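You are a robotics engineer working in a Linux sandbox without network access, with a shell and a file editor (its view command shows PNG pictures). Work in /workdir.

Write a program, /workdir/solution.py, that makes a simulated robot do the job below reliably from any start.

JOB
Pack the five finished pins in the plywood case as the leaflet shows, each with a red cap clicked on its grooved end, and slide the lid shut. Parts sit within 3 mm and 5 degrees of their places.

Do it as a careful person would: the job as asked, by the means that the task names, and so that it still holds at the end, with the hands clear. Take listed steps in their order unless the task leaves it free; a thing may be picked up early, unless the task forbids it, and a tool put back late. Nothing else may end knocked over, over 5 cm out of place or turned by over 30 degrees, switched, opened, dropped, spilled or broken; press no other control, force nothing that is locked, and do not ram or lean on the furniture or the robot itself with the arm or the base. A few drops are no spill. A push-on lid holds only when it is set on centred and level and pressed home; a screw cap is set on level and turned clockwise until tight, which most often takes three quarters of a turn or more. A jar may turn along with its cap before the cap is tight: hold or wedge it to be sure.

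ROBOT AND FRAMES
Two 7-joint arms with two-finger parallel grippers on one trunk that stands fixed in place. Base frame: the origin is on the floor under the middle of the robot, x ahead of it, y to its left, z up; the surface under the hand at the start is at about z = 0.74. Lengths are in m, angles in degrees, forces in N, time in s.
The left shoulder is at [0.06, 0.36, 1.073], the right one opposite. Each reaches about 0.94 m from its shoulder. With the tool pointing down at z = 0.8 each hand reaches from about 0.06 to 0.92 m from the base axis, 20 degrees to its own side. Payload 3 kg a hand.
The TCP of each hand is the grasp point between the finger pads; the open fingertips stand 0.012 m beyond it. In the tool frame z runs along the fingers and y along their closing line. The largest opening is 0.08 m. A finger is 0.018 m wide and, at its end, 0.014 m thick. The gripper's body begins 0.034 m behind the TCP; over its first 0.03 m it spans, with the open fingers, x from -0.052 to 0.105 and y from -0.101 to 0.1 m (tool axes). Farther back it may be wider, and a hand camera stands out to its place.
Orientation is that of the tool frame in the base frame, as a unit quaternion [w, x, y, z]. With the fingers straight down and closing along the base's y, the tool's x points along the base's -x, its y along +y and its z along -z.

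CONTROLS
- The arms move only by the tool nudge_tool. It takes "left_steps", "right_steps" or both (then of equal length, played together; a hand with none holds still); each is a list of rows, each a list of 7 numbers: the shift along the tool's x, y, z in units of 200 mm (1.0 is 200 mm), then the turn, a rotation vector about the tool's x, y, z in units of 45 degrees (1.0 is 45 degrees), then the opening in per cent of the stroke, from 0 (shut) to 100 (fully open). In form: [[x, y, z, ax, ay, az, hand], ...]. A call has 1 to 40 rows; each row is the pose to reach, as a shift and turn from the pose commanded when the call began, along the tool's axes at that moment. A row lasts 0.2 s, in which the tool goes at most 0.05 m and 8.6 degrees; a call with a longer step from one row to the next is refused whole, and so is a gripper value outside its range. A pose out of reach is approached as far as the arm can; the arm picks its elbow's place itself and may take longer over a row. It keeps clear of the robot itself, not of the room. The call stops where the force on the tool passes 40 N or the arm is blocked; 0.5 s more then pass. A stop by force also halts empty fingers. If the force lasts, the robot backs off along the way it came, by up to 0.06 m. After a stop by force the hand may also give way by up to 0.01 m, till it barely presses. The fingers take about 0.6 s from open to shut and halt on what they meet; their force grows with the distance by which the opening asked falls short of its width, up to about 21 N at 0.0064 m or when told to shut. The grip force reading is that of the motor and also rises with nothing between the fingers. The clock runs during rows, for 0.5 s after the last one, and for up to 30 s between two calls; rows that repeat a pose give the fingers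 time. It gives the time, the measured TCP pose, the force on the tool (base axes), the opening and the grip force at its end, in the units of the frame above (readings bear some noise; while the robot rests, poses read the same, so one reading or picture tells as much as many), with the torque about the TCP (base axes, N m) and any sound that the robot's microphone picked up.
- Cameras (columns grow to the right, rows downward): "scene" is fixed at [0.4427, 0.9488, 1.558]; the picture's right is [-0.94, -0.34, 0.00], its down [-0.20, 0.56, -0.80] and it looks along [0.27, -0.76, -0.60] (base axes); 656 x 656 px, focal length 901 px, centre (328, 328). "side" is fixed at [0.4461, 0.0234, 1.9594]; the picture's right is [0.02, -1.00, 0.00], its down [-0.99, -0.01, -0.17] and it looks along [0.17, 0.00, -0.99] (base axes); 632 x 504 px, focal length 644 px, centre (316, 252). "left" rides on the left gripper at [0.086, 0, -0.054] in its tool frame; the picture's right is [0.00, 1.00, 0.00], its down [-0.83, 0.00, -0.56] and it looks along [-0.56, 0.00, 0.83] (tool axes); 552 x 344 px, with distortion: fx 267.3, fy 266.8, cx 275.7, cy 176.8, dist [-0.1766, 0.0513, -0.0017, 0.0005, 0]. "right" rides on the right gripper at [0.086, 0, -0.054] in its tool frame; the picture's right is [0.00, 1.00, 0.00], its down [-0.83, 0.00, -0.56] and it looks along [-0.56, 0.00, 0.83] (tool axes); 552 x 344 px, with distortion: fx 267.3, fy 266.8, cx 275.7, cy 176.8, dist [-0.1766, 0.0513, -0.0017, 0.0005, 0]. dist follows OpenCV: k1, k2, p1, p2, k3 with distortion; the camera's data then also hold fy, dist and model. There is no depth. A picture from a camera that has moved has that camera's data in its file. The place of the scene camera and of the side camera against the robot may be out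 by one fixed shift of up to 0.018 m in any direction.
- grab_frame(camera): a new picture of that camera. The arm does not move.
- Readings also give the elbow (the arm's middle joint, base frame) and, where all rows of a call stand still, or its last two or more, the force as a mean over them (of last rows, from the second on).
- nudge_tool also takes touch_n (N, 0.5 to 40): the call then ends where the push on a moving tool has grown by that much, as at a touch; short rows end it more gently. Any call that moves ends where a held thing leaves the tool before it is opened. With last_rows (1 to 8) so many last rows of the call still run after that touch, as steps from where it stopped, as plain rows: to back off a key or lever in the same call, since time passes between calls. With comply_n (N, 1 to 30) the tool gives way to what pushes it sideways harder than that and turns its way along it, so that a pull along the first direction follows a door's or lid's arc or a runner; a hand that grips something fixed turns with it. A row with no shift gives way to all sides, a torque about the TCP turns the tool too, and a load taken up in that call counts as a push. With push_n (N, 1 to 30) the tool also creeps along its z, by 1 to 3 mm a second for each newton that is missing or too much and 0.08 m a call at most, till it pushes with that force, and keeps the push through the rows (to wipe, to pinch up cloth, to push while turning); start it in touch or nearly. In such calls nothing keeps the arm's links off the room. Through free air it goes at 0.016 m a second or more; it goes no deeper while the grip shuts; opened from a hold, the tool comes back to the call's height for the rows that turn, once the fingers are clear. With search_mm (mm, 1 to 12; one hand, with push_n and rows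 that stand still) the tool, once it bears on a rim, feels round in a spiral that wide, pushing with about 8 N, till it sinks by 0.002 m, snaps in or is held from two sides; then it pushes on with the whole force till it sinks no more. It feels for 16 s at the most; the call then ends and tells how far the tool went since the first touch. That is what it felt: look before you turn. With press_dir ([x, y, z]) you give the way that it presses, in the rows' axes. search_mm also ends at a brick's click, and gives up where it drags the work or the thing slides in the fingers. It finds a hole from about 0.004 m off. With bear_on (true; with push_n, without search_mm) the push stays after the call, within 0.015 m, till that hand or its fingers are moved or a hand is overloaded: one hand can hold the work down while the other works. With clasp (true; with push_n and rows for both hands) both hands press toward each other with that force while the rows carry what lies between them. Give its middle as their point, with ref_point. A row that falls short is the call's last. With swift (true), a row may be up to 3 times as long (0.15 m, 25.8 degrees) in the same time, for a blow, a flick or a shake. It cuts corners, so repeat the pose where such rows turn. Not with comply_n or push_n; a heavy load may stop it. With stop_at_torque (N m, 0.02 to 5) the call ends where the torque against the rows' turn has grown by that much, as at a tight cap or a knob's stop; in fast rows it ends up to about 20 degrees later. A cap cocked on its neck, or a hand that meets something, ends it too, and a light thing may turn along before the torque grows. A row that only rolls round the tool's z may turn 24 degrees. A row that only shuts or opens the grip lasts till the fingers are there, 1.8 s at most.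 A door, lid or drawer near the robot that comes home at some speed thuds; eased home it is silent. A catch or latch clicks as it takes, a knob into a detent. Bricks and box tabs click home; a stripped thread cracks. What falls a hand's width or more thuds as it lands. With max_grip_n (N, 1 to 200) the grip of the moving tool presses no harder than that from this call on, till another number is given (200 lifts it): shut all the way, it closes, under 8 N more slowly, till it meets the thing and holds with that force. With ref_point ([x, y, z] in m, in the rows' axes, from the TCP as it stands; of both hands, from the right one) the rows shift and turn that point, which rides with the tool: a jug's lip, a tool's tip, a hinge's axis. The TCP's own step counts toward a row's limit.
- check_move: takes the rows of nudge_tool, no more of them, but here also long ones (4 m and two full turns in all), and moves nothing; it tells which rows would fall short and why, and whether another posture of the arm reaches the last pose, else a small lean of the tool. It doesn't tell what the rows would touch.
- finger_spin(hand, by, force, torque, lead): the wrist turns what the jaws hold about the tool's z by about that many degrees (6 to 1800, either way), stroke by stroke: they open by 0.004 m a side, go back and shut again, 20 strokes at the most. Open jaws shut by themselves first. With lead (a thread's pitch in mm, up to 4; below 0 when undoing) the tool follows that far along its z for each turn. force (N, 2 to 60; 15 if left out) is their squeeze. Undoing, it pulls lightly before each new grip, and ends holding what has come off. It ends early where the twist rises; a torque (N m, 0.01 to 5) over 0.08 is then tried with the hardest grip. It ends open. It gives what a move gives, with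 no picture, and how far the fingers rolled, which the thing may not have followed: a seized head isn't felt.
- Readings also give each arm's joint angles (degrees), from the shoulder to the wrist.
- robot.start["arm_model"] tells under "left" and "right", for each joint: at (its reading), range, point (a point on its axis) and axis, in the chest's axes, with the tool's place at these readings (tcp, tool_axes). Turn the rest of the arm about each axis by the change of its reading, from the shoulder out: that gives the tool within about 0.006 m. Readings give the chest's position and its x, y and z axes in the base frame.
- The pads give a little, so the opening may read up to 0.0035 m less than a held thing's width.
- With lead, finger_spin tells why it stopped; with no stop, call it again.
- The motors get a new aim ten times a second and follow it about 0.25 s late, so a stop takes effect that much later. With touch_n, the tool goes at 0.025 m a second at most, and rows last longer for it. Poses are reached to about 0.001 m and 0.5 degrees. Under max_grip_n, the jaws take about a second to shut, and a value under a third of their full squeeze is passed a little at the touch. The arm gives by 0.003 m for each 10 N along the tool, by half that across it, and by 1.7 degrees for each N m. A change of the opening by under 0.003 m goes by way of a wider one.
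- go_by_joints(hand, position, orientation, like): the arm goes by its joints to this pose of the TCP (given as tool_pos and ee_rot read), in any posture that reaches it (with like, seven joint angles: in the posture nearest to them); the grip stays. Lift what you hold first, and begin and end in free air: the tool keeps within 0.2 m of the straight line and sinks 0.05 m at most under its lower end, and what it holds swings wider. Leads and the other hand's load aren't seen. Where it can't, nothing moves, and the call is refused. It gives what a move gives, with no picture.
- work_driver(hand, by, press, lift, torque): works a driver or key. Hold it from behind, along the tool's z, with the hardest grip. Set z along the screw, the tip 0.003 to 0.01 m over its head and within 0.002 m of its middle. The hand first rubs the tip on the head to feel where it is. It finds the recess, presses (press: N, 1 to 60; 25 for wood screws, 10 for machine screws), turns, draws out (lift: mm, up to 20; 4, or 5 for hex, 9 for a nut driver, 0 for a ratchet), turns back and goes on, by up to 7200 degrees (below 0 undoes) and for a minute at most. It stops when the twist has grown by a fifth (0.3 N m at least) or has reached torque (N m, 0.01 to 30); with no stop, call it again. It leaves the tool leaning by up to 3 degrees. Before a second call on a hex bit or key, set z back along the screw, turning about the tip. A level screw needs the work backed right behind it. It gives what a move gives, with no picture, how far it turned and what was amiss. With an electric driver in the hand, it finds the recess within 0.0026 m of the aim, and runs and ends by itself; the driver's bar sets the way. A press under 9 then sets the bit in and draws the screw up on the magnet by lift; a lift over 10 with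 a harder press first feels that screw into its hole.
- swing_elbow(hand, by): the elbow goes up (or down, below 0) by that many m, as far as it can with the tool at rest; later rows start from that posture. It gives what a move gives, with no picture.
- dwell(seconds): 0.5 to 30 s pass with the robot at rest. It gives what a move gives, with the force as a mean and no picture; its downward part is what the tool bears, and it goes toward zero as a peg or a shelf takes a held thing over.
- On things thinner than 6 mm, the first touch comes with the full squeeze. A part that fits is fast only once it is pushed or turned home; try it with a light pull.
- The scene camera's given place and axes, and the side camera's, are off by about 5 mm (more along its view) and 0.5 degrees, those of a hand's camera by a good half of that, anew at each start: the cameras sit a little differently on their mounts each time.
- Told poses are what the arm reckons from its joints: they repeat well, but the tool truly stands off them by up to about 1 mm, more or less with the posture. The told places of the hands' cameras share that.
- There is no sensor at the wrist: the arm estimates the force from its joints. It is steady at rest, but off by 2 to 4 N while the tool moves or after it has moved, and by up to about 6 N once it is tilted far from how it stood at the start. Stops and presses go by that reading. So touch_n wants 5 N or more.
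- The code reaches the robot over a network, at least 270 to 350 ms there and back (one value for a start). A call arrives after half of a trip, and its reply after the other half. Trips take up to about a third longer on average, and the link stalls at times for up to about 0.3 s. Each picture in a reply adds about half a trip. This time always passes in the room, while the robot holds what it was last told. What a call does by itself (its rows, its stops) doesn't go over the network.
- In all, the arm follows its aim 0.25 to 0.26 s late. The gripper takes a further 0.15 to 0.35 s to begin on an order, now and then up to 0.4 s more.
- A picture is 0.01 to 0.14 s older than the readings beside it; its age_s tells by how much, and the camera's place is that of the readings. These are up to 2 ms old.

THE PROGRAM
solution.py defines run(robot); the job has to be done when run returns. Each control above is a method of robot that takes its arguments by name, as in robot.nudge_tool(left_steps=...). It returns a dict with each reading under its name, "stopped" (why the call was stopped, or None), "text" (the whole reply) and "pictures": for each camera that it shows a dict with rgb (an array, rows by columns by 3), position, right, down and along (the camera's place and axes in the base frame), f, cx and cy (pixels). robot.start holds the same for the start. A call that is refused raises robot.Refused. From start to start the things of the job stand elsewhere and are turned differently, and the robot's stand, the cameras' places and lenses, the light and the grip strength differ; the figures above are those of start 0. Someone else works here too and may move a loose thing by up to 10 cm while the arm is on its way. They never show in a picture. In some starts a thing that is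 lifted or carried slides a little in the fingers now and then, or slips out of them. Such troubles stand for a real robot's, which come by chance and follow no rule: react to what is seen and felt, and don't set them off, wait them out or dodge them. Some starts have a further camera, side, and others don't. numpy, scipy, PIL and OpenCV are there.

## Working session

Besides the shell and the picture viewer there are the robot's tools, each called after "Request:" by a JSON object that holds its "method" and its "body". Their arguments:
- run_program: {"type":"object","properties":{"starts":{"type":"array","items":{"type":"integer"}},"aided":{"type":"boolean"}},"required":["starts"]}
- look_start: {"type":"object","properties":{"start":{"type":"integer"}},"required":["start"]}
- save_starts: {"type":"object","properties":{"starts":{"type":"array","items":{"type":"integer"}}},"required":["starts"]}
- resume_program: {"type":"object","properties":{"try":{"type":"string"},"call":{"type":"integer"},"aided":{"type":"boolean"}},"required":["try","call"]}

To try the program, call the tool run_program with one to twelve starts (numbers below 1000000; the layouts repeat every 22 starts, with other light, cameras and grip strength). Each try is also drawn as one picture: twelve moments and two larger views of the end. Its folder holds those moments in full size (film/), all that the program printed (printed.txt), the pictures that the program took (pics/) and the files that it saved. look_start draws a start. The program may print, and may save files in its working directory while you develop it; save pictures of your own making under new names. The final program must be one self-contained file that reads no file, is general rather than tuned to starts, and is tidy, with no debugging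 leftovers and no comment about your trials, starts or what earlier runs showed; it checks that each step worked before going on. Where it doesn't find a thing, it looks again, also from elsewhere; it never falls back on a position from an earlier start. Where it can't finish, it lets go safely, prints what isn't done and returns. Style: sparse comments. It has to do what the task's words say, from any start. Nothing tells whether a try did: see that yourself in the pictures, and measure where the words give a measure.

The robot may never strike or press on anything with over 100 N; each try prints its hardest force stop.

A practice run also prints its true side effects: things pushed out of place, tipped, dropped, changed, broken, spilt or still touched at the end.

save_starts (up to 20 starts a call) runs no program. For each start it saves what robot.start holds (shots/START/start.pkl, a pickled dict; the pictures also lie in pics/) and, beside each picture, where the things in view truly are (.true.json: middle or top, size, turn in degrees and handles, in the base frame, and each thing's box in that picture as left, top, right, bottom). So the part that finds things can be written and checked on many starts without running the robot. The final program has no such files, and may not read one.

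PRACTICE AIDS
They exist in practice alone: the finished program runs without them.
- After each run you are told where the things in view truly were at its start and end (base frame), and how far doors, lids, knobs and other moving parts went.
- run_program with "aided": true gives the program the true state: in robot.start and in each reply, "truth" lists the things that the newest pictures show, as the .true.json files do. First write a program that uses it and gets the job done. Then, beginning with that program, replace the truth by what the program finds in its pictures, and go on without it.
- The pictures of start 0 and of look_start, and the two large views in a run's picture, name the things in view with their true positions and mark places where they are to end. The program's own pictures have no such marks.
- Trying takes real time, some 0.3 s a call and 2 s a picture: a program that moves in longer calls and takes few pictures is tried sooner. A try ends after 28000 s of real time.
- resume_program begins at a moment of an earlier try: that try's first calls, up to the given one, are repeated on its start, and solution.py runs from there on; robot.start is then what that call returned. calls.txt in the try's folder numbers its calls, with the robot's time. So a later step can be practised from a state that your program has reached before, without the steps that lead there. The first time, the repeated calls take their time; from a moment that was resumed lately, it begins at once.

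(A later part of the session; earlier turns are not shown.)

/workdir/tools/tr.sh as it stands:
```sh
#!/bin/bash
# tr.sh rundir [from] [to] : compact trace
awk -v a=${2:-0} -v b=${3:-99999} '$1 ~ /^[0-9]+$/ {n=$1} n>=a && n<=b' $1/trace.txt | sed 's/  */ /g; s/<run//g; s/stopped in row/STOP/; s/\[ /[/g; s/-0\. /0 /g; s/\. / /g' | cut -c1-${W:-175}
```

```bash
cd /workdir; cat src/e_arm.py src/f_bench.py
```

```text
# ---------------------------------------------------------------- the arms

class Setback(Exception):
    """A step went wrong in a way that another attempt may mend; it may put a thing's place in doubt."""

    def __init__(self, reason, doubted=None):
        super().__init__(reason)
        self.doubted = doubted


class Impasse(Exception):
    """The job cannot go on."""


@dataclass
class Load:
    """What a hand holds, and its pose in the tool's frame. A handy load can be packed as it is held."""
    kind: str
    grip: np.ndarray
    width: float
    handy: bool = True
    pass_on: bool = False


HAND_BOXES = [((-24, -102, -50), (24, 102, -34)), ((-35, -104, -130), (35, 104, -50)), ((-53, -25, -130), (0, 25, -55)),
              ((0, -22, -130), (106, 22, -34)), ((-60, -60, -270), (60, 60, -130))]
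FINGER_STEPS = [(15, -6, 12), (19, -12, -6), (23, -18, -12), (27, -34, -18)]
WRIST_BACK, WRIST_ASIDE, EASY_STRETCH, FULL_STRETCH = 207.0, 88.0, 692.0, 711.0


def hand_boxes(opening):
    return np.array(HAND_BOXES + [((-9.5, low, z0), (9.5, low + thick, z1)) for thick, z0, z1 in FINGER_STEPS
                                  for low in (opening / 2, -opening / 2 - thick)])


def clearance(tool, opening, points):
    """The least distance from the hand to the points."""
    points = points[np.linalg.norm(points - apply(tool, (0, 0, -90)), axis=1) < 180]
    if not len(points):
        return np.inf
    low, high = np.moveaxis(hand_boxes(opening)[:, :, None], 1, 0)
    local = apply(inv(tool), points)
    beyond = np.maximum(low - local, local - high)
    return float((np.linalg.norm(beyond.clip(0), axis=2) + beyond.max(2).clip(None, 0)).min())


def over_table(tool, opening):
    """The height of the hand's lowest point."""
    return tool[2, 3] - TABLE + (hand_boxes(opening) * tool[2, :3]).min(1).sum(1).min()


class Arm:
    def __init__(self, robot, side):
        self.robot, self.side, self.sign = robot, side, 1 if side == 'left' else -1
        self.model, self.chest = robot.start['arm_model'][side], shift(*1000 * np.array(robot.start['chest position']))
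        self.chest[:3, :3] = np.array(robot.start['chest axes']).T
        self.shoulder = apply(self.chest, 1000 * np.array(self.model['point'][0]))
        self.mount, self.table, self.load, self.jaws = ORIGIN, None, None, 80.0
        self.rest = on_table(500, 480 * self.sign) @ shift(z=310) @ DOWN
        self.read(robot.start)
        self.camera = inv(self.tool) @ Shot.told_pose(robot.start['pictures'].get(side) or self.picture())

    def read(self, reply):
        w, x, y, z = reply[self.side + '_ee_rot']
        self.tool = shift(*1000 * np.array(reply[self.side + '_tool_pos']))
        self.tool[:3, :3] = Rotation.from_quat([x, y, z, w]).as_matrix()
        self.opening, self.joints = 1000 * reply[self.side + '_width'], np.array(reply[self.side + '_joint angles'])
        self.stopped, self.heard = reply.get('stopped'), str(reply.get('heard') or '')
        if self.load and self.opening < self.load.width - 3.5:
            fallen, self.load = self.held(), None
            raise Setback(f'the {fallen.kind} left the fingers', fallen)

    def held(self):
        return Thing(self.load.kind, self.tool @ self.load.grip)

    def holding(self, pose):
        """The tool's pose that puts the load at a pose."""
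        return pose @ inv(self.load.grip)

    def picture(self):
        return self.robot.grab_frame(camera=self.side)['pictures'][self.side]

    def look(self):
        picture = self.picture()
        self.tool = Shot.told_pose(picture) @ inv(self.camera)
        shot = Shot(picture, self.tool, self.opening, self.mount)
        if self.table is None:
            self.table = table_colour(shot)
        return shot

    def stretch(self, tool):
        """How far the wrist has to be from the shoulder for a pose."""
        x, y, z = apply(inv(tool), self.shoulder)
        return float(np.hypot(np.hypot(x, y) - WRIST_ASIDE, z + WRIST_BACK))

    def inward(self, tool):
        """How far a slanted tool points to the inside of the way from the shoulder to the wrist."""
        return self.sign * (self.outward(tool) - bearing(tool[:, 2]))

    def outward(self, tool):
        return bearing(apply(tool, (0, 0, -WRIST_BACK)) - self.shoulder)

    def reaches(self, tool, stretch=EASY_STRETCH + 6):
        # The wrist bends back only a little, so near the shoulder a steep slant has to point outward.
        low, high = (-45, 45) if self.stretch(tool) > 640 else (-100, -35)
        if tool[2, 2] > -0.55 or self.stretch(tool) > stretch or tool[2, 2] > -0.8 and not low < self.inward(tool) < high:
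            return False
        yaw = self.sign * self.yaw_and_lean(tool)[0]
        return -228 < yaw < 108 and -195 < yaw - self.sign * self.outward(tool) < 105

    def wound_up(self):
        return bool(np.abs(self.joints[[0, 2]]).max() > 70)

    def at_a_limit(self):
        return bool(np.abs(self.joints[:, None] - self.model['range']).min() < 3)

    def play(self, steps, **options):
        rows = [[*map(float, step / [200, 200, 200, 45, 45, 45]), self.jaws / 0.8] for step in steps]
        try:
            self.read(self.robot.nudge_tool(**{self.side + '_steps': rows}, **options))
        except self.robot.Refused as refusal:
            raise Setback(f'the {self.side} arm refused a move ({refusal})') from None

    def move(self, *poses, step=42.0, touch=None, **options):
        """Go straight through the poses. False if a touch that was felt for ended it."""
        path, last = [], self.tool
        for pose in poses:
            gap = untwist(inv(last) @ pose)
            count = int(max(np.linalg.norm(gap[:3]) / step, np.linalg.norm(gap[3:]) / 7.5)) + 1
            path += [blend(last, pose, (k + 1) / count) for k in range(count)]
            last = pose
        if touch:
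            options['touch_n'] = touch
        else:
            path += [last] * 2
        short = False
        while path:
            steps = [untwist(inv(self.tool) @ pose) for pose in path[:40]]
            count = next((k for k, s in enumerate(steps) if np.linalg.norm(s[3:]) > 160), len(steps))
            self.play(steps[:count], **options)
            miss, was_short = gaps(self.tool, path[count - 1]), short
            short = np.any(miss > (7, 4))
            if touch and (self.stopped or short):
                return False
            if self.stopped or short and (was_short or np.any(miss > (20, 7))):
                raise Setback(f'the {self.side} arm did not get there ({self.stopped})')
            path = path[count - short:]
        return True

    def settle(self, goal, within=0.3):
        for _ in range(4):
            miss = untwist(inv(self.tool) @ goal)
            if np.linalg.norm(miss[:2]) < within and abs(miss[2]) < 3 * within and np.abs(miss[3:]).max() < within:
                return
            self.move(goal, step=15)

    def set_jaws(self, opening):
        self.jaws = min(float(opening), 80.0)
        if opening:
            self.load = None
        self.play([np.zeros(6)])

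    def close_on(self, load):
        self.set_jaws(0)
        if abs(self.opening - load.width + 0.5) > 2:
            raise Setback(f'the fingers did not close on the {load.kind}')
        self.load = load

    def let_go(self, wider, back=40.0):
        self.set_jaws(self.opening + wider)
        self.move(self.tool @ shift(z=-15), self.within_reach(self.tool @ shift(z=-back)), step=20)

    def within_reach(self, pose):
        inward = unit(np.r_[(self.shoulder - pose[:3, 3])[:2], 0])
        return shift(*1.3 * inward * max(0.0, self.stretch(pose) - FULL_STRETCH + 8)) @ pose

    def rise(self, level):
        if self.tool[2, 3] < level - 1:
            self.move(self.within_reach(raised(self.tool, level - self.tool[2, 3])))

    def yaw_and_lean(self, tool):
        """A pose as a yaw within the wrist's range and a lean from pointing down."""
        up = -tool[:3, 2]
        lean = unit(np.cross([0, 0, 1], up)) * np.degrees(np.arccos(up[2].clip(-1, 1)))
        middle = -60 * self.sign
        return (heading(turn(*-lean) @ tool @ DOWN) - middle + 180) % 360 - 180 + middle, lean

    def travel(self, goal, level):
        """Up to the level, across with the wrist turning the way it can, and down to the goal."""
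        start, end = (pose[:3, 3].clip([-np.inf, -np.inf, level], None) for pose in (self.tool, goal))
        (yaw0, lean0), (yaw1, lean1) = self.yaw_and_lean(self.tool), self.yaw_and_lean(goal)
        parts = np.linspace(0, 1, int(abs(yaw1 - yaw0) / 60) + 2)
        across = [at(start + t * (end - start), turn(*lean0 + t * (lean1 - lean0)) @ turn(z=yaw0 + t * (yaw1 - yaw0)) @ DOWN)
                  for t in parts]
        self.move(*map(self.within_reach, across[int(self.tool[2, 3] >= level):]), goal)

    def forward(self, joints):
        pose = shift(*1000 * np.array(self.model['tcp']))
        pose[:3, :3] = np.array(self.model['tool_axes']).T
        for point, axis, change in list(zip(self.model['point'], self.model['axis'], joints - self.model['at']))[::-1]:
            hinge = shift(*1000 * np.array(point))
            pose = hinge @ turn(*change * unit(np.array(axis))) @ inv(hinge) @ pose
        return self.chest @ pose

    def swing(self, goal, posture, hops=2):
        """Change the arm's posture by its joints, in hops along the straight way to the goal."""
        start, first = self.tool[:3, 3], self.joints
        for part in np.arange(1, hops + 1) / hops:
            like = first + part * (np.array(posture) - first)
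            pose = goal if part == 1 else at(start + part * (goal[:3, 3] - start), self.forward(like))
            x, y, z, w = Rotation.from_matrix(pose[:3, :3]).as_quat()
            try:
                self.read(self.robot.go_by_joints(hand=self.side, position=(pose[:3, 3] / 1000).tolist(),
                                                  orientation=[w, x, y, z], like=like.tolist()))
            except self.robot.Refused as refusal:
                if hops > 4:
                    raise Setback(f'the {self.side} arm cannot change its posture ({refusal})') from None
                return self.swing(goal, posture, hops + 1)
            if self.stopped:
                raise Setback(f'the {self.side} arm did not get there ({self.stopped})')


# ---------------------------------------------------------------- what is where

def pin_seat(y):
    return shift(-76, y, PIN_LEVEL) @ turn(y=90) @ turn(z=180)


KIT = {'case': 1, 'block': 1, 'lid': 1, 'beech comb': 2, 'black comb': 2, 'cap': 5, 'capped pin': 5}
HOLES, NOTCHES = HOLE_PITCH * np.arange(2, -3, -1), PITCH * np.array([2, -2, 1, -1, 0])
SEATS = {'beech comb': FLOOR, 'black comb': 27.0}
# The parts in the leaflet's order, with their poses in the case's frame.
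SEATING = [*[Thing('beech comb', shift(x, 0, SEATS['beech comb'])) for x in (SLOT_X, -SLOT_X)],
           *[Thing('capped pin', pin_seat(y)) for y in NOTCHES],
           *[Thing('black comb', shift(x, 0, SEATS['black comb'])) for x in (SLOT_X, -SLOT_X)],
           Thing('lid', shift(INNER_X - 83.5, 0, LEDGE))]
# How a packed part is fitted, and how far it may seem off its seat: along and about its own axes.
Check = namedtuple('Check', 'give spans limits least')
COMB_CHECK = Check((0.3, 0.7, 6, 4, 0.5, 0.2), (0, 0, 8, 6, 0, 0), (3, 3, 2.2, 2.2, 5, 5), 0.55)
CHECKS = {'beech comb': COMB_CHECK, 'black comb': COMB_CHECK,
          'capped pin': Check((1, 2, 4, 1, 1, 0), (0, 0, 5, 0, 0, 0), (2.5, 2.5, 4.5, 3, 3, 9), 0.65),
          'lid': Check((6, 1, 1, 0.5, 0.5, 0.5), (8, 0, 0, 0, 0, 0), (2.5, 3, 3, 3, 3, 3), 0.65)}


class Bench:
    """The loose things, the pins left in the block and the parts packed in the case."""

    def __init__(self):
        self.loose, self.packed, self.drawn, self.capped = [], [], 0, False

    def all(self, kind):
        return [thing for thing in self.loose if thing.kind == kind]

    def one(self, kind):
        return self.all(kind)[0]

    def todo(self):
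        return [part for part in SEATING if part not in self.packed]

    def hole(self, number):
        return self.one('block').pose @ shift(0, HOLES[number], PIN_FOOT)

    def pins(self):
        return [Thing('capped pin' if self.capped and k == self.drawn else 'pin', self.hole(k))
                for k in range(self.drawn, len(HOLES)) if self.all('block')]

    def around(self, thing=None):
        contents = [Thing(part.kind, case.pose @ part.pose) for case in self.all('case') for part in self.packed if part is not thing]
        return [other for other in self.loose if other is not thing] + self.pins() + contents

    def cloud(self, thing=None):
        return np.concatenate([np.zeros((0, 3))] + [other.cloud() for other in self.around(thing)])

    def level(self, start, end):
        """A height at which a hand clears everything between two poses."""
        points = self.cloud()
        way = np.linspace(start[:2, 3], end[:2, 3], 12)
        near = np.linalg.norm(points[:, None, :2] - way, axis=2).min(1) < 150
        return points[near, 2].max(initial=TABLE) + 60

    def missing(self, kind):
        """How many of a kind are not accounted for, with both hands empty."""
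        in_use = {'cap': self.drawn + self.capped, 'capped pin': len(HOLES) - self.drawn}.get(kind, 0)
        return KIT[kind] - in_use - sum(thing.kind == kind for thing in self.loose + self.packed)

    def collect(self, shot, table, kinds):
        for kind in filter(self.missing, kinds):
            self.loose += find(shot, table, kind, (740, shot.pose[1, 3] / 2), 380, self.around())[:self.missing(kind)]

    def confirm(self, arm, thing, slack=4.0, shot=None):
        """Correct a thing's place by a picture; a Setback if it is not there or thereabouts."""
        shot, least = shot or arm.look(), SEARCHES[thing.kind].least
        held = [arm.held()] if arm.load else []
        seen = [refit(shot, thing, slack, self.around(thing) + held)]
        if seen[0].score < least + 0.15 and thing.stands():
            seen += find(shot, arm.table, thing.kind, thing.pose[:2, 3], 120, [t for t in self.loose if t is not thing])[:1]
        best = max(seen, key=lambda found: found.score)
        if best.score < least:
            raise Setback(f'the {thing.kind} is not where it was', thing)
        fallen_cap = thing.kind == 'cap' and not thing.stands()
        thing.pose = right_way_round([shot], best.pose, self.around(thing)) if fallen_cap else best.pose

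    def offset(self, shots, part):
        """How far a part is seen off its seat in the case; far off if it is not seen there."""
        check, seat, middle = CHECKS[part.kind], self.one('case').pose @ part.pose, part.shape.middle
        seen = fit(shots, part.kind, seat, check.give, check.spans, middle, self.around(part))
        return untwist(inv(seat @ middle) @ seen.pose @ middle) if seen.score > check.least else np.full(6, np.inf)

    def sits(self, shots, part):
        case = self.one('case')
        # The lid's edges alone can pass for the case's, so the case has to be plain to see around it.
        if part.kind == 'lid' and support(shots, case.shape, case.pose, [Thing('lid', case.pose @ part.pose)]) < 0.8:
            return False
        return bool(np.all(np.abs(self.offset(shots, part)) < CHECKS[part.kind].limits))

    def claim(self, shots, kind):
        """Enter a missing part that is seen in its seat, back in its hole or on its pin. False if there is none."""
        for part in self.todo()[:1]:
            if part.kind == kind and self.sits(shots, part):
                self.packed.append(part)
                return True
        if kind == 'capped pin' and not self.capped:
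            pin = fit(shots, kind, self.hole(self.drawn - 1), (1, 1, 1, 1.5, 1.5, 0), (0, 0, 0, 2, 2, 0), others=self.around())
            if pin.score > 0.7:
                self.drawn, self.capped = self.drawn - 1, True
                return True
        if kind == 'cap' and self.pins() and not self.capped:
            home = self.hole(self.drawn) @ shift(z=CAPPED_LENGTH - 18)
            cap = fit(shots, kind, home @ shift(z=7), (2, 2, 6, 3, 3, 0), (2, 2, 8, 0, 0, 0), others=self.loose)
            if cap.score > SEARCHES[kind].least:
                self.capped = bool(cap.pose[2, 3] < home[2, 3] + 1.5)
                self.loose += [] if self.capped else [Thing(kind, squared(kind, cap.pose))]
                return True
        return False
```

```bash
cd /workdir; cat dev/x_resume.py; cat tools/snap.py; cat tools/build.sh; cat dev/debug.py; sed -n 355,375p runs/039_start224/calls.txt | cut -c1-160
```

```text
RESUME = b'\x80\x04\x95\xf9\x05\x00\x00\x00\x00\x00\x00}\x94(\x8c\x05loose\x94]\x94(\x8c\x05block\x94\x8c\x16numpy._core.multiarray\x94\x8c\x0c_reconstruct\x94\x93\x94\x8c\x05numpy\x94\x8c\x07ndarray\x94\x93\x94K\x00\x85\x94C\x01b\x94\x87\x94R\x94(K\x01K\x04K\x04\x86\x94h\x07\x8c\x05dtype\x94\x93\x94\x8c\x02f8\x94\x89\x88\x87\x94R\x94(K\x03\x8c\x01<\x94NNNJ\xff\xff\xff\xffJ\xff\xff\xff\xffK\x00t\x94b\x89C\x80\x8f\x04\x02W\xc6\x18\xee?\x84/\xf3O\x14\xbe\xd5?#\n-_\xb5\x9f\x14>|\xa6\x81\xba\r\x0e\x87@\x8c/\xf3O\x14\xbe\xd5\xbf\x93\x04\x02W\xc6\x18\xee?\xa8\xf9\x0c\x16\x87\xb9\xef\xbd\xe2\xb2\x80Q\xab l@\x05\x8aC\xcb\x94\xbe\x14\xbe4/\x99\x1e\xc36\xea\xbd\xf5\xff\xff\xff\xff\xff\xef?\x86\xbc\xfe\xff\xff\x1f\x87@\x00\x00\x00\x00\x00\x00\x00\x00\x00\x00\x00\x00\x00\x00\x00\x00\x00\x00\x00\x00\x00\x00\x00\x00\x00\x00\x00\x00\x00\x00\xf0?\x94t\x94bG?\xee\x11\x1d7\x94\x83\x8c\x87\x94\x8c\x04case\x94h\x06h\tK\x00\x85\x94h\x0b\x87\x94R\x94(K\x01K\x04K\x04\x86\x94h\x13\x89C\x80`\xdc\xe1b\x9e\xc3\xef?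 \xc0\xd8\x9b[\x06\xbf\xbf1\xe7\x86\xb1\x91\x18<>\xb9\x91\xb7\xa7m*\x85@\x1c\xc0\xd8\x9b[\x06\xbf?c\xdc\xe1b\x9e\xc3\xef?\x0c 2\xc5f\x1c)>Y\xd2\x0f\x13\xc8\x91F\xc0!>C\xf8\x15i=\xbe\xee\xf6\x9d_\xac\x1d"\xbe\xf4\xff\xff\xff\xff\xff\xef?\xcbh\x83\x00\x00 \x87@\x00\x00\x00\x00\x00\x00\x00\x00\x00\x00\x00\x00\x00\x00\x00\x00\x00\x00\x00\x00\x00\x00\x00\x00\x00\x00\x00\x00\x00\x00\xf0?\x94t\x94bG?\xedz\x19\x95\xd1t\xde\x87\x94\x8c\x03lid\x94h\x06h\tK\x00\x85\x94h\x0b\x87\x94R\x94(K\x01K\x04K\x04\x86\x94h\x13\x89C\x80\xcc!\xd2/1\xfe\xef?\x03\xe0\xf0Q\x0c\x83\x95\xbf:\xaf2\x0e\x0c\xe5\xec\xbd\xab/v16\x85\x83@\x03\xe0\xf0Q\x0c\x83\x95?\xcd!\xd2/1\xfe\xef?*K\x92X\x19e\xe0=TG\xf4)%5t\xc0\xd4-\xcc@>\x8b\xec=\x1b!\xe0_\x91\xff\xe0\xbd\xff\xff\xff\xff\xff\xff\xef?/\x0f\xff\xff\xff\x1f\x87@\x00\x00\x00\x00\x00\x00\x00\x00\x00\x00\x00\x00\x00\x00\x00\x00\x00\x00\x00\x00\x00\x00\x00\x00\x00\x00\x00\x00\x00\x00\xf0?\x94t\x94bG?\xee\xfer\x08\x0f\x80\x87\x87\x94e\x8c\x06packed\x94]\x94(K\x00K\x01K\x03K\x02K\x04K\x05K\x06K\x07K\x08e\x8c\x05drawn\x94K\x05\x8c\x06capped\x94\x89\x8c\x04home\x94h\x06h\tK\x00\x85\x94h\x0b\x87\x94R\x94(K\x01K\x04K\x04\x86\x94h\x13\x89C\x80o\xcf\x91\xc5\xac\xe8\xef?\x91\x16-%\xffM\xb3\xbfe\x838}\x1b\x94\x1d\xbe_\xf5\xa0\xcbdd\x88@\x87\x16-%\xffM\xb3?p\xcf\x91\xc5\xac\xe8\xef?\xc8OR|k\xf4.\xbe\xf3\x17\x8e&\xfe\xa9>\xc0\xd3\xcd*f\xd8\x14!>\xa6"\xe3\xc3Z\xc0->\xfd\xff\xff\xff\xff\xff\xef?\xe9\x9a\xd1\xf8\xc9\x1f\x87@\x00\x00\x00\x00\x00\x00\x00\x00\x00\x00\x00\x00\x00\x00\x00\x00\x00\x00\x00\x00\x00\x00\x00\x00\x00\x00\x00\x00\x00\x00\xf0?\x94t\x94b\x8c\x05leads\x94}\x94(h\x19]\x94h\x03]\x94h!]\x94\x8c\nbeech comb\x94]\x94\x8c\nblack comb\x94]\x94\x8c\x03cap\x94]\x94\x8c\ncapped pin\x94]\x94h\x04\x8c\x06scalar\x94\x93\x94h\x10\x8c\x02f8\x94\x89\x88\x87\x94R\x94(K\x03h\x14NNNJ\xff\xff\xff\xffJ\xff\xff\xff\xffK\x00t\x94bC\x08\x04i\xec\xa6*\x00\x85@\x94\x86\x94R\x94hBhEC\x08\xd8\xe8\x9d\xd2\x13\xff!@\x94\x86\x94R\x94G@\x88\x10\x00\x00\x00\x00\x00\x87\x94au\x8c\x04arms\x94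]\x94((h\x06h\tK\x00\x85\x94h\x0b\x87\x94R\x94(K\x01K\x04K\x04\x86\x94h\x13\x89C\x80\x96\x9dJO\xfa\xff\xef?\xcd\xf1\x0e p\xf1b?\x10\xcb\xe2\xfe^z2\xbfr\xd1\xa9\x86\xfc\xe4\xeb\xbf\x8a\x9e\xbe{\x8b\xeeb\xbf\xe6O\xb5@\xe2\xff\xef?\x0f\xb8A\xf6\xdf\xa7s?\xf0\xf5\xf1r3}\xe0\xbf\x8b\xf4\x0e\x84y43?E1:\x8e-\xa7s\xbf\x9a\x8d\n\xc5\xe7\xff\xef?\x82\xca`{\xb0\x94\xe1\xbf\x00\x00\x00\x00\x00\x00\x00\x00\x00\x00\x00\x00\x00\x00\x00\x00\x00\x00\x00\x00\x00\x00\x00\x00\x00\x00\x00\x00\x00\x00\xf0?\x94t\x94bh\x06h\tK\x00\x85\x94h\x0b\x87\x94R\x94(K\x01K\x03\x85\x94h\x10\x8c\x02f4\x94\x89\x88\x87\x94R\x94(K\x03h\x14NNNJ\xff\xff\xff\xffJ\xff\xff\xff\xffK\x00t\x94b\x89C\x0c\xd4\xc8\x90@\xbe1\x96@\x95\xf5\x8f@\x94t\x94bG@3\x00\x00\x00\x00\x00\x00Nt\x94(h\x06h\tK\x00\x85\x94h\x0b\x87\x94R\x94(K\x01K\x04K\x04\x86\x94h\x13\x89C\x80\xa69,\xe6\xf6\xff\xef?\xe2Z\xbad\x80\xbf]\xbf\xb42Qpy\x01c\xbf\xefJ\xc9\xe4\x12c\xf2?\xdf\x14E\xf1\xb4\xae]?:\xbayn\xf9\xff\xef?\xac\xfdb3\xebJ\\\xbfz\xe3\xae\x92\x80\xf1\xff?\xcc\xc9\x11\xd7\x08\x08c?\x92^\xf1\rB9\\?\xd7H\xa5:\xf7\xff\xef?\xbf\x86\xe2\x8a\x18\xff\x1d\xc0\x00\x00\x00\x00\x00\x00\x00\x00\x00\x00\x00\x00\x00\x00\x00\x00\x00\x00\x00\x00\x00\x00\x00\x00\x00\x00\x00\x00\x00\x00\xf0?\x94t\x94bh\x06h\tK\x00\x85\x94h\x0b\x87\x94R\x94(K\x01K\x03\x85\x94h\\\x89C\x0c9]\x91@U\x04\x98@\xf6\x16\x92@\x94t\x94bG@3\x00\x00\x00\x00\x00\x00Nt\x94e\x8c\x01n\x94Mj\x01u.'
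# snap.py RUN n -> dev/x_resume.py
import pickle,sys
S=pickle.load(open('/workdir/runs/%s/snap.pkl'%sys.argv[1],'rb'))
if len(sys.argv)<3: print([(n,len(s['packed'])) for n,s in S.items()])
else: open('/workdir/dev/x_resume.py','w').write('\nRESUME = %r\n'%pickle.dumps(S[int(sys.argv[2])]))
#!/bin/bash
# build.sh final | build.sh [extra dev files]
cd /workdir
if [ "$1" = final ]; then cat src/[a-z]_*.py > solution.py; else cat src/[a-z]_*.py "$@" dev/debug.py > solution.py; fi
python3 -m py_compile solution.py && wc -l solution.py


import pickle as _pk, sys as _sys, time as _time
np.set_printoptions(precision=1, suppress=True, linewidth=220)
_LOG = []; _OUT = open('trace.txt', 'w'); _N = [0]; _SNAP = {}; _JOB = [None]
def _where(depth=2):
    f = _sys._getframe(depth); names = []
    while f and len(names) < 3:
        n = f.f_code.co_name
        if not n.startswith(('_', '<')) and n not in ('move', 'play', 'go_by_joints', 'read', 'work', 'pack_next', 'look_from', 'refit'): names.append(n)
        f = f.f_back
    return '<'.join(names)
def note(*a):
    print(*a, file=_OUT); _OUT.flush()
def _show(p): return np.r_[p[:3, 3] - [0, 0, TABLE], untwist(p)[3:]]
_read, _look, _fit = Arm.read, Arm.look, fit
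def _r(self, reply):
    _N[0] += 1
    try: _read(self, reply)
    finally:
        y, l = self.yaw_and_lean(self.tool)
        note('%3d %5.1f' % (_N[0] - 2, reply['time_s']), self.side[0], _where(), self.tool[:3, 3] - [0, 0, TABLE], 'yaw %.1f' % y, l[:2], 'w %.1f' % self.opening,
             'F', np.array(reply[self.side + '_contact_force']), 'q', *self.joints.round().astype(int), self.heard, (self.stopped or '')[:130])
def _state(job):
    b = job.bench
    return dict(loose=[(t.kind, t.pose, t.score) for t in b.loose], packed=[SEATING.index(p) for p in b.packed], drawn=b.drawn, capped=b.capped, home=job.home,
                leads={k: list(v) for k, v in job.leads.items()}, arms=[(a.mount, a.table, a.jaws, a.load and (a.load.kind, a.load.grip, a.load.width, a.load.handy, a.load.pass_on)) for a in (job.left, job.right)])
def _l(self):
    before = self.tool; shot = _look(self); _N[0] += 1
    shot.number = _N[0] - 2
    _LOG.append(dict(n=shot.number, side=self.side, opening=self.opening, mount=self.mount, table=self.table, truth=_TRUTH[0], where=_where(), fits=[],
                     state=_JOB[0] and _state(_JOB[0])))
    shot.entry = _LOG[-1]
    note('%3d LOOK' % shot.number, self.side[0], _where(), 'drift', untwist(inv(before) @ self.tool)[:3])
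    return shot
_TRUTH = [None]
def _p(self):
    r = self.robot.grab_frame(camera=self.side); _TRUTH[0] = r.get('truth'); return r['pictures'][self.side]
Arm.picture = _p
_NAMES = {'case': ('case', 29), 'lid': ('lid', 12), 'beech comb': ('beech', 10), 'black comb': ('black', 8.5), 'cap': ('cap', 9), 'pin': ('pin', 75), 'capped pin': ('pin', 75)}
def _true(t):
    if not _TRUTH[0] or t.kind not in _NAMES: return ''
    name, h = _NAMES[t.kind]; c = apply(t.pose, (0, 0, h))
    T = [o for o in _TRUTH[0] if name in o['name']]
    if not T: return ''
    o = min(T, key=lambda o: np.linalg.norm(1000 * np.array(o['centre']) - c))
    return 'ERR %s tilt %s/%.0f' % (c - 1000 * np.array(o['centre']), o['tilt'], np.degrees(np.arccos(t.pose[2, 2].clip(-1, 1)))) + ('' if 'pin' in t.kind or t.kind == 'cap' else ' yaw %.1f' % (heading(t.pose) - o['yaw'] - 90))
def _tell(shots, t, guess, ab=np.eye(4)):
    for shot in shots:
        if hasattr(shot, 'entry'): shot.entry['fits'].append((t.kind, t.pose, t.score))
    note('      fit', _where(3), t.kind, _show(t.pose), 'd', untwist(inv(guess @ ab) @ t.pose @ ab), '%.2f' % t.score, _true(t))
    return t
def fit(shots, kind, guess, give, spans=None, about=ORIGIN, others=()):
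    t = _fit(shots, kind, guess, give, spans, about, others)
    f = _sys._getframe(1)
    if {f.f_code.co_name, f.f_back.f_code.co_name} & {'fit_held', 'refit', 'find_stray'}: return t
    return _tell(shots, t, guess, about)
_fit_held, _refit, _find_stray = fit_held, refit, find_stray
def fit_held(shot, kind, grip):
    t, s = _fit_held(shot, kind, grip)
    return _tell([shot], t, shot.tool @ grip, inv(grip) @ shift(z=4)), s
def refit(shot, thing, slack, others):
    return _tell([shot], _refit(shot, thing, slack, others), thing.pose, thing.shape.middle)
def find_stray(shots, table, kind, place, known):
    t0 = _time.time(); t = _find_stray(shots, table, kind, place, known)
    shots[-1].entry['stray'] = (kind, place, [(k.kind, k.pose) for k in known])
    note('      STRAY', kind, np.array(place), 'found' if t else 'none', '%.0fs' % (_time.time() - t0))
    return t and _tell(shots, t, t.pose)
Arm.read, Arm.look = _r, _l
_init, _next, _draw_back = Job.__init__, Job.pack_next, Job.draw_back
def _i(self, robot):
    _init(self, robot); _JOB[0] = self
    s = globals().get('RESUME')
    if s:
        s = _pk.loads(s); b = self.bench; _N[0] += s['n']
        b.loose, b.packed, b.drawn, b.capped, self.home, self.leads = [Thing(*t) for t in s['loose']], [SEATING[k] for k in s['packed']], s['drawn'], s['capped'], s['home'], s['leads']
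        for a, (mount, table, jaws, load) in zip((self.left, self.right), s['arms']):
            a.mount, a.table, a.jaws, a.load = mount, table, jaws, load and Load(*load[:3], *(load[3:] if len(load) > 4 else ()))
def _n(self):
    _SNAP[_N[0] - 2] = dict(_state(self), n=_N[0] - 2); note('      SNAP', _N[0] - 2, self.bench.todo()[0].kind, len(self.bench.packed))
    _next(self)
Job.__init__, Job.pack_next = _i, _n
_tackle, _hunt = Handler.tackle, Scout.hunt
def _snap(self, why):
    _SNAP[_N[0] - 2] = dict(_state(self), n=_N[0] - 2); note('      SNAP', _N[0] - 2, why)
def _t(self, things):
    if not things[0].stands(): _snap(self, 'tackle ' + things[0].kind)
    return _tackle(self, things)
def _h(self, kind):
    _snap(self, 'hunt ' + kind); return _hunt(self, kind)
Handler.tackle, Scout.hunt = _t, _h
_print = print
def print(*a, **k):
    if 'file' not in k: _print('[%d]' % (_N[0] - 2), *a); _print('#####', *a, file=_OUT)
    else: _print(*a, **k)
_run = run
def run(robot):
    try: _run(robot)
    finally: _pk.dump(_LOG, open('log.pkl', 'wb')); _pk.dump(_SNAP, open('snap.pkl', 'wb'))
355 809.0 s grab_frame
356 811.5 s nudge_tool
357 813.0 s nudge_tool
358 816.9 s nudge_tool
359 818.7 s nudge_tool
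360 820.8 s nudge_tool
361 824.9 s nudge_tool
362 825.3 s grab_frame
363 831.7 s nudge_tool
364 835.9 s nudge_tool
365 836.3 s grab_frame
366 838.0 s nudge_tool
367 840.0 s nudge_tool
368 841.5 s nudge_tool
369 843.4 s nudge_tool
370 846.9 s nudge_tool
371 847.2 s grab_frame
372 852.2 s nudge_tool
373 854.0 s nudge_tool
374 861.7 s nudge_tool
375 862.1 s grab_frame
```

```bash
cd /workdir; ./py tools/snap.py 039_start224 362; tools/build.sh dev/x_resume.py
```

```text
2023 solution.py
```

Request:
{"method": "resume_program", "body": {"try": "039_start224", "call": 362}}

```text
start 224: the program ran to its end; ended at 884 s after 27 calls; force stops 0; side effects: none; picture: runs/041_start224/film.png
truly, at the start (base frame, m): plywood case middle [0.78, -0.031, 0.769], turned -86.0 degrees; beech comb middle [0.798, -0.233, 0.75], turned -91.0 degrees; black comb middle [0.839, 0.193, 0.748], turned -93.0 degrees; beech comb middle [0.898, -0.234, 0.75], turned -61.0 degrees; black comb middle [0.895, 0.17, 0.748], turned -73.0 degrees; finished steel pin middle [0.77, 0.309, 0.823], turned -110.0 degrees; finished steel pin middle [0.755, 0.266, 0.823], turned -110.0 degrees; finished steel pin middle [0.739, 0.224, 0.823], turned -110.0 degrees; finished steel pin middle [0.724, 0.182, 0.823], turned -110.0 degrees; finished steel pin middle [0.708, 0.14, 0.823], turned -110.0 degrees; sliding plywood lid middle [0.626, -0.323, 0.752], turned -89.0 degrees; red end cap middle [0.557, 0.293, 0.749], turned -71.0 degrees; red end cap middle [0.576, 0.201, 0.749], turned -93.0 degrees; red end cap middle [0.605, 0.282, 0.749], turned -57.0 degrees; red end cap middle [0.633, 0.223, 0.749], turned -91.0 degrees; red end cap middle [0.613, 0.095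, 0.749], turned -56.0 degrees
truly, at the end (base frame, m): plywood case middle [0.78, -0.033, 0.769], turned -86.0 degrees; beech comb middle [0.818, -0.03, 0.756], turned -86.0 degrees; black comb middle [0.818, -0.03, 0.775], turned 94.0 degrees; beech comb middle [0.742, -0.035, 0.756], turned 94.0 degrees; black comb middle [0.742, -0.035, 0.775], turned -86.0 degrees; finished steel pin middle [0.772, 0.031, 0.766], turned -86.0 degrees; finished steel pin middle [0.781, -0.097, 0.766], turned -86.0 degrees; finished steel pin middle [0.775, -0.001, 0.766], turned -86.0 degrees; finished steel pin middle [0.779, -0.065, 0.766], turned -86.0 degrees; finished steel pin middle [0.776, -0.033, 0.766], turned -86.0 degrees; sliding plywood lid middle [0.776, -0.033, 0.798], turned -86.0 degrees; red end cap middle [0.843, 0.004, 0.766], turned -86.0 degrees; red end cap middle [0.841, 0.036, 0.766], turned -86.0 degrees; red end cap middle [0.848, -0.06, 0.766], turned -86.0 degrees; red end cap middle [0.85, -0.092, 0.766], turned -86.0 degrees; red end cap middle [0.845, -0.028, 0.766], turned 94.0 degrees
```

```bash
cd /workdir; cut -c1-200 runs/041_start224/trace.txt; echo ------; W=200 tools/tr.sh runs/039_start224 362 385
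```

```text
 -1 825.3 l run<run [621.  -56.6 135.2] yaw 7.3 [0.1 0.2] w 18.9 F [ 0.4  1.3 -0.9] q 40 39 -4 91 3 50 42  
  0 825.3 r run<run [ 499.3 -480.1  311.5] yaw 0.2 [-0.1  0.3] w 18.9 F [ 0.6 -0.3  0.1] q 2 -15 -16 137 -5 57 -12  
      SNAP 362 lid 9
363 831.0 l travel<park<go [500.5 480.1 309.9] yaw 0.2 [ 0.  -0.1] w 18.9 F [ 0.3  0.9 -1.3] q 16 -16 -30 138 -10 57 -8  
364 835.3 r travel<go<grasp [ 554.9 -324.6   70. ] yaw 90.6 [ 0.  -0.2] w 40.0 F [-2.3 -1.  -0.3] q 10 20 -5 138 4 22 -90  
365 LOOK r confirm<grasp<take drift [-0.1  0.1  0.1]
      fit confirm<grasp<take lid [ 626.  -322.3    0.     0.    -0.     1.2] d [ 1.4  1.   0.   0.  -0.  -0. ] 0.93 
366 837.5 r grasp<take<tackle [ 554.5 -324.4   48.3] yaw 91.3 [ 0.  -0.2] w 40.0 F [-0.8  0.5  0.5] q 9 24 -4 137 5 19 -91  
367 839.5 r grasp<take<tackle [ 554.9 -323.7   20.4] yaw 91.1 [ 0.  -0.2] w 40.0 F [0.6 0.3 0.2] q 8 28 -3 136 5 16 -91  
368 841.0 r set_jaws<close_on<grasp [ 554.6 -323.9   20.2] yaw 91.2 [-0.2  0.3] w 15.6 F [0.7 1.2 1.2] q 8 28 -3 136 5 17 -91  
369 842.9 r lift<take<tackle [ 553.9 -323.7   60.1] yaw 91.1 [-0.2  0.4] w 15.6 F [ 1.4 -0.4 -1.9] q 9 22 -4 137 4 22 -90  
370 846.4 r travel<go<hover [672.6 -45.9 127.3] yaw 96.8 [0.3 0. ] w 15.6 F [-0.1  0.7 -2.1] q 26 38 1 94 0 48 -70  
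371 LOOK r hover<shut_lid<run drift [-0.5  0.1  0.1]
      fit check_load<hover<shut_lid lid [743.6 -35.9 107.6   1.   -0.2   6.7] d [-0.8 -0.2 -0.2  0.3 -0.7  0.1] 0.91 
      fit confirm<hover<shut_lid case [677.  -45.1   0.   -0.    0.    7.3] d [-0.3  0.1 -0.  -0.   0.   0.3] 0.93 
372 852.2 r shut_lid<run<run [441.7 -77.3  80.6] yaw 97.5 [-0.9  1.9] w 15.6 F [-0.5 -1.  -1.4] q 33 17 3 140 -1 25 -60  
373 LOOK r shut_lid<run<run drift [-0.2 -0.1 -0.2]
      fit check_load<shut_lid<run lid [512.1 -67.9  59.3  -0.3   1.8   7.6] d [ 0.9  0.1 -0.5 -0.1  0.2 -0.1] 0.96 
374 856.5 r shut_lid<run<run [441.9 -74.3  70.1] yaw 97.1 [-0.7  1.6] w 15.6 F [ 0.4  0.5 -0.1] q 33 18 3 140 -2 23 -60  
375 859.4 r shut_lid<run<run [489.1 -68.9  69.3] yaw 97.2 [-0.8  1.9] w 15.6 F [-0.7 -0.8  0.8] q 31 23 3 132 -2 27 -62  
376 860.8 r shut_lid<run<run [488.1 -69.8  65.5] yaw 97.7 [-0.8  1. ] w 20.7 F [-1.3 -0.7 -1. ] q 32 23 2 132 -2 26 -62  
377 866.5 r shut_lid<run<run [604.8 -54.1  65.7] yaw 97.0 [-0.5 -0. ] w 20.9 F [-3.  -0.1  0.9] q 29 36 0 110 -1 35 -67  
378 867.7 r set_jaws<close_on<shut_lid [604.9 -54.2  65.7] yaw 97.0 [-0.5 -0. ] w 15.6 F [-0.7 -1.6  2. ] q 29 36 0 110 -1 35 -67  
379 LOOK r shut_lid<run<run drift [-0.3  0.3  0. ]
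      fit confirm<shut_lid<run case [682.5 -44.    0.   -0.    0.    7.5] d [ 5.5  0.4 -0.   0.  -0.   0.2] 0.98 
      fit offset<sits<shut_lid lid [675.7 -44.9  46.6   0.1  -0.2   7.2] d [-2.6 -0.   0.4  0.1 -0.2 -0.3] 0.93 
380 870.2 r shut_lid<run<run [611.3 -53.4  65.8] yaw 97.5 [-0.6  0. ] w 15.6 F [-4.  -0.8  0.7] q 29 36 1 108 -1 36 -67  
381 LOOK r shut_lid<run<run drift [-0.5  0.1  0.1]
      fit confirm<shut_lid<run case [687.4 -42.9   0.   -0.    0.    8. ] d [ 5.   0.4 -0.   0.  -0.   0.5] 0.99 
      fit offset<sits<shut_lid lid [682.4 -44.2  46.6  -0.2  -0.4   7.6] d [-0.9 -0.6  0.4 -0.2 -0.4 -0.4] 0.93 
382 875.1 r push_home<shut_lid<run [704.3 -36.9  65.8] yaw 93.6 [-0.7  0.1] w 15.6 F [-4.1 -1.   4.4] q 26 50 0 82 -1 48 -66  
383 876.4 r set_jaws<let_go<shut_lid [704.2 -36.7  65.7] yaw 93.6 [-0.7  0.1] w 31.7 F [-0.2 -1.  -0.5] q 27 50 0 82 -1 48 -66  
384 878.5 r let_go<shut_lid<run [704.3 -36.  135.8] yaw 93.6 [-0.7  0.1] w 31.7 F [ 0.9  0.4 -0.7] q 26 43 1 83 -1 54 -66  
385 LOOK r check_packed<shut_lid<run drift [-0.5  0.1  0.1]
      fit confirm<check_packed<shut_lid case [780.  -31.7  -0.    0.   -0.    4.1] d [-0.6 -1.   0.   0.  -0.  -0.2] 0.99 
      fit offset<sits<review lid [775.6 -32.   46.5   0.    0.    4. ] d [-0.1 -0.   0.4  0.   0.  -0.1] 0.91 
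386 880.8 r set_jaws<let_go<draw_back [704.3 -36.  135.7] yaw 93.6 [-0.7  0.1] w 31.7 F [ 0.9 -1.1  0.1] q 26 43 1 83 -1 54 -66  
387 882.5 r let_go<draw_back<finish [704.4 -35.2 165.4] yaw 93.6 [-0.7  0.1] w 31.7 F [-0.5  0.6  1.6] q 28 41 -1 83 0 57 -67  
388 884.2 r rise<draw_back<finish [704.4 -35.9 225.4] yaw 93.6 [-0.7  0.1] w 31.7 F [0.5 0.3 0.5] q 27 37 0 80 0 63 -67  
------
362 LOOK l check_packed<pack_comb drift [-0.4 0 -0.1]
 fit confirm<check_packed<pack_comb case [677.3 -45.1 0 0 0 7 ] d [-0.6 4 0 0 0 -0.3] 0.94 
 fit offset<sits<review capped pin [600.2 -54 26.5 -123.9 -7.5 -123.5] d [-0.3 -0.5 -1.6 0 -0.2 0 ] 0.82 
 fit offset<sits<review black comb [639.5 -49.4 27 -0.1 0.2 7 ] d [0 0.4 0 -0.1 0.2 0 ] 0.93 
 SNAP 362 lid 9
363 831.7 l travel<park<go [499.2 479.3 311.2] yaw 0.2 [0.2 0 ] w 18.9 F [1.2 0.7 0.8] q 16 -17 -30 138 -10 57 -7 
364 835.9 r travel<go<grasp [554.2 -325.8 69.9] yaw 90.7 [0.1 -0.1] w 40.0 F [-1.1 -0.1 -0.2] q 9 20 -5 138 5 22 -90 
365 LOOK r confirm<grasp<take drift [-0.2 -0.4 0.1]
 fit confirm<grasp<take lid [626.2 -322.2 0 0 0 1.2] d [1.6 1.1 0 0 0 0 ] 0.93 
366 838.0 r grasp<take<tackle [555 -323.8 48.7] yaw 91.1 [0.1 -0.1] w 40.0 F [-0.8 1.1 -1.1] q 9 24 -4 137 5 20 -91 
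367 840.0 r grasp<take<tackle [554.5 -323.8 19.5] yaw 91.1 [0.1 -0.1] w 40.0 F [-2 -0.6 1 ] q 8 28 -3 136 5 16 -91 
368 841.5 r set_jaws<close_on<grasp [554.4 -323.8 19.6] yaw 91.1 [0.1 -0.1] w 15.6 F [0.3 0.1 0.4] q 8 28 -3 136 6 16 -91 
369 843.4 r lift<take<tackle [554.7 -323.2 59.4] yaw 91.1 [0.2 0 ] w 15.6 F [0.4 -0.1 -2.5] q 9 22 -4 137 4 21 -90 
370 846.9 r travel<go<hover [670.7 -45.2 124.9] yaw 97.1 [-0.1 -0.1] w 15.6 F [-0.3 0.7 -1.8] q 26 38 1 94 -1 47 -69 
371 LOOK r hover<shut_lid drift [-0.2 0 -0.1]
 fit check_load<hover<shut_lid lid [741.8 -35.7 105.8 0.4 -0.1 7 ] d [-0.4 -0.2 -0.6 0 -0.5 0 ] 0.91 
 fit confirm<hover<shut_lid case [677.1 -45.2 0 0 0 7.3] d [-0.2 -0.1 0 0 0 0.3] 0.92 
372 852.2 r shut_lid [441.6 -76.3 80.8] yaw 97.4 [-1.1 2.2] w 15.6 F [-0.6 -0.5 -1.1] q 33 17 3 140 -1 25 -60 
373 854.0 r shut_lid [442.5 -75.9 71.3] yaw 97.4 [-0.5 1.2] w 15.6 F [0.9 -0.1 1.8] q 33 18 3 141 -2 23 -60 
374 861.7 r shut_lid [602.8 -54.5 66 ] yaw 97.1 [-0.7 -0.1] w 15.6 F [-4.5 -1.4 7.1] q 29 35 1 110 -2 35 -66 
375 LOOK r shut_lid drift [-0.4 -0.1 0.2]
 fit confirm<shut_lid case [680.2 -47.5 0 0 0 8.3] d [2.8 -2.6 0 0 0 1 ] 0.72 
 fit offset<sits<shut_lid lid [675.1 -48.6 46.7 0.1 -0.5 7.5] d [-1 -0.3 0.5 0.1 -0.5 -0.8] 0.83 
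376 866.8 r push_home<shut_lid [702.5 -32.6 65.6] yaw 93.5 [-0.6 -0.1] w 15.6 F [-4.9 0.5 6.8] q 28 50 -1 82 0 48 -66 
377 869.4 r set_jaws<let_go<shut_lid [702.6 -32.7 66 ] yaw 93.5 [-0.6 -0.1] w 31.7 F [0.6 -0.8 -0.6] q 28 50 -1 83 0 48 -66 
378 871.6 r let_go<shut_lid [703.9 -32.2 133.4] yaw 93.5 [-0.4 0.6] w 31.7 F [1 -0.5 -0.3] q 27 44 0 82 0 54 -66 
379 LOOK r check_packed<shut_lid drift [-0.4 -0.1 0 ]
 fit confirm<check_packed<shut_lid case [779.2 -31.8 0 0 0 3.8] d [-1.4 -1 0 0 0 -0.5] 0.64 
 fit find<confirm<check_packed case [770.6 -22.3 0 0 0 4.3] d [-3.4 -0.9 0 0 0 0.3] 0.45 
 fit offset<sits<review lid [775 -31.5 47.1 0 0 3.8] d [0 0.5 0.9 0 0 -0.1] 0.83 
380 874.2 r set_jaws<let_go<draw_back [703.9 -32.2 133.2] yaw 93.5 [-0.4 0.6] w 31.7 F [-0.6 -0.3 -0.9] q 27 44 0 82 0 54 -66 
381 875.8 r let_go<draw_back<finish [703.7 -32 162.8] yaw 93.5 [-0.4 0.6] w 31.7 F [-0.1 -1.5 -0.7] q 27 42 0 82 0 57 -66 
382 877.5 r rise<draw_back<finish [704.1 -32.1 225 ] yaw 93.5 [-0.5 0.5] w 31.7 F [-0.5 0 -0.3] q 27 37 0 80 0 64 -66 
```

View /workdir/runs/041_start224/film.png

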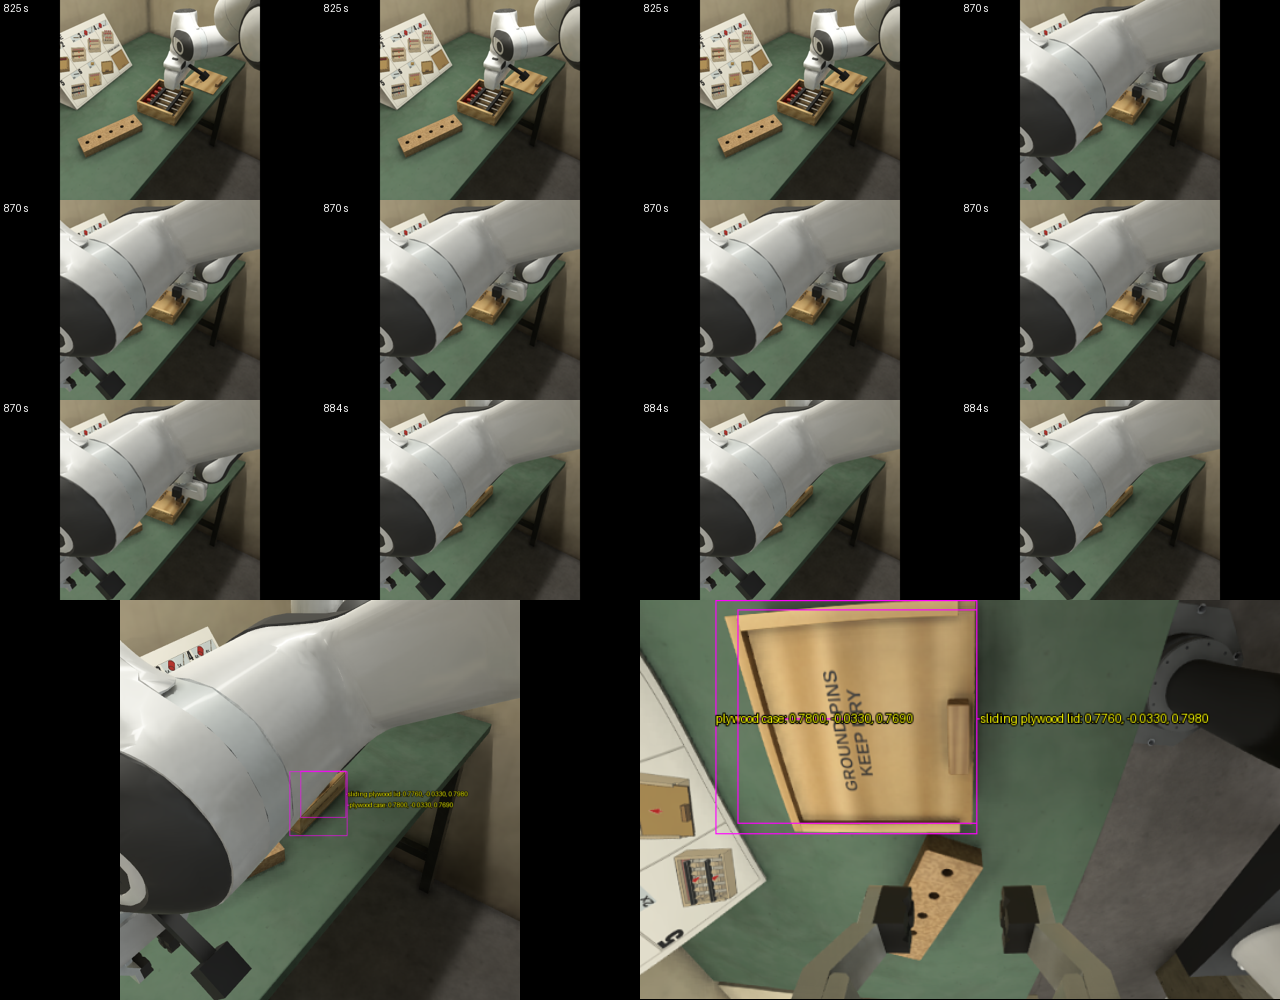

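```bash
cd /workdir; tools/build.sh; rm -rf /tmp/src_042; cp -r src /tmp/src_042
```

```text
2021 solution.py
```

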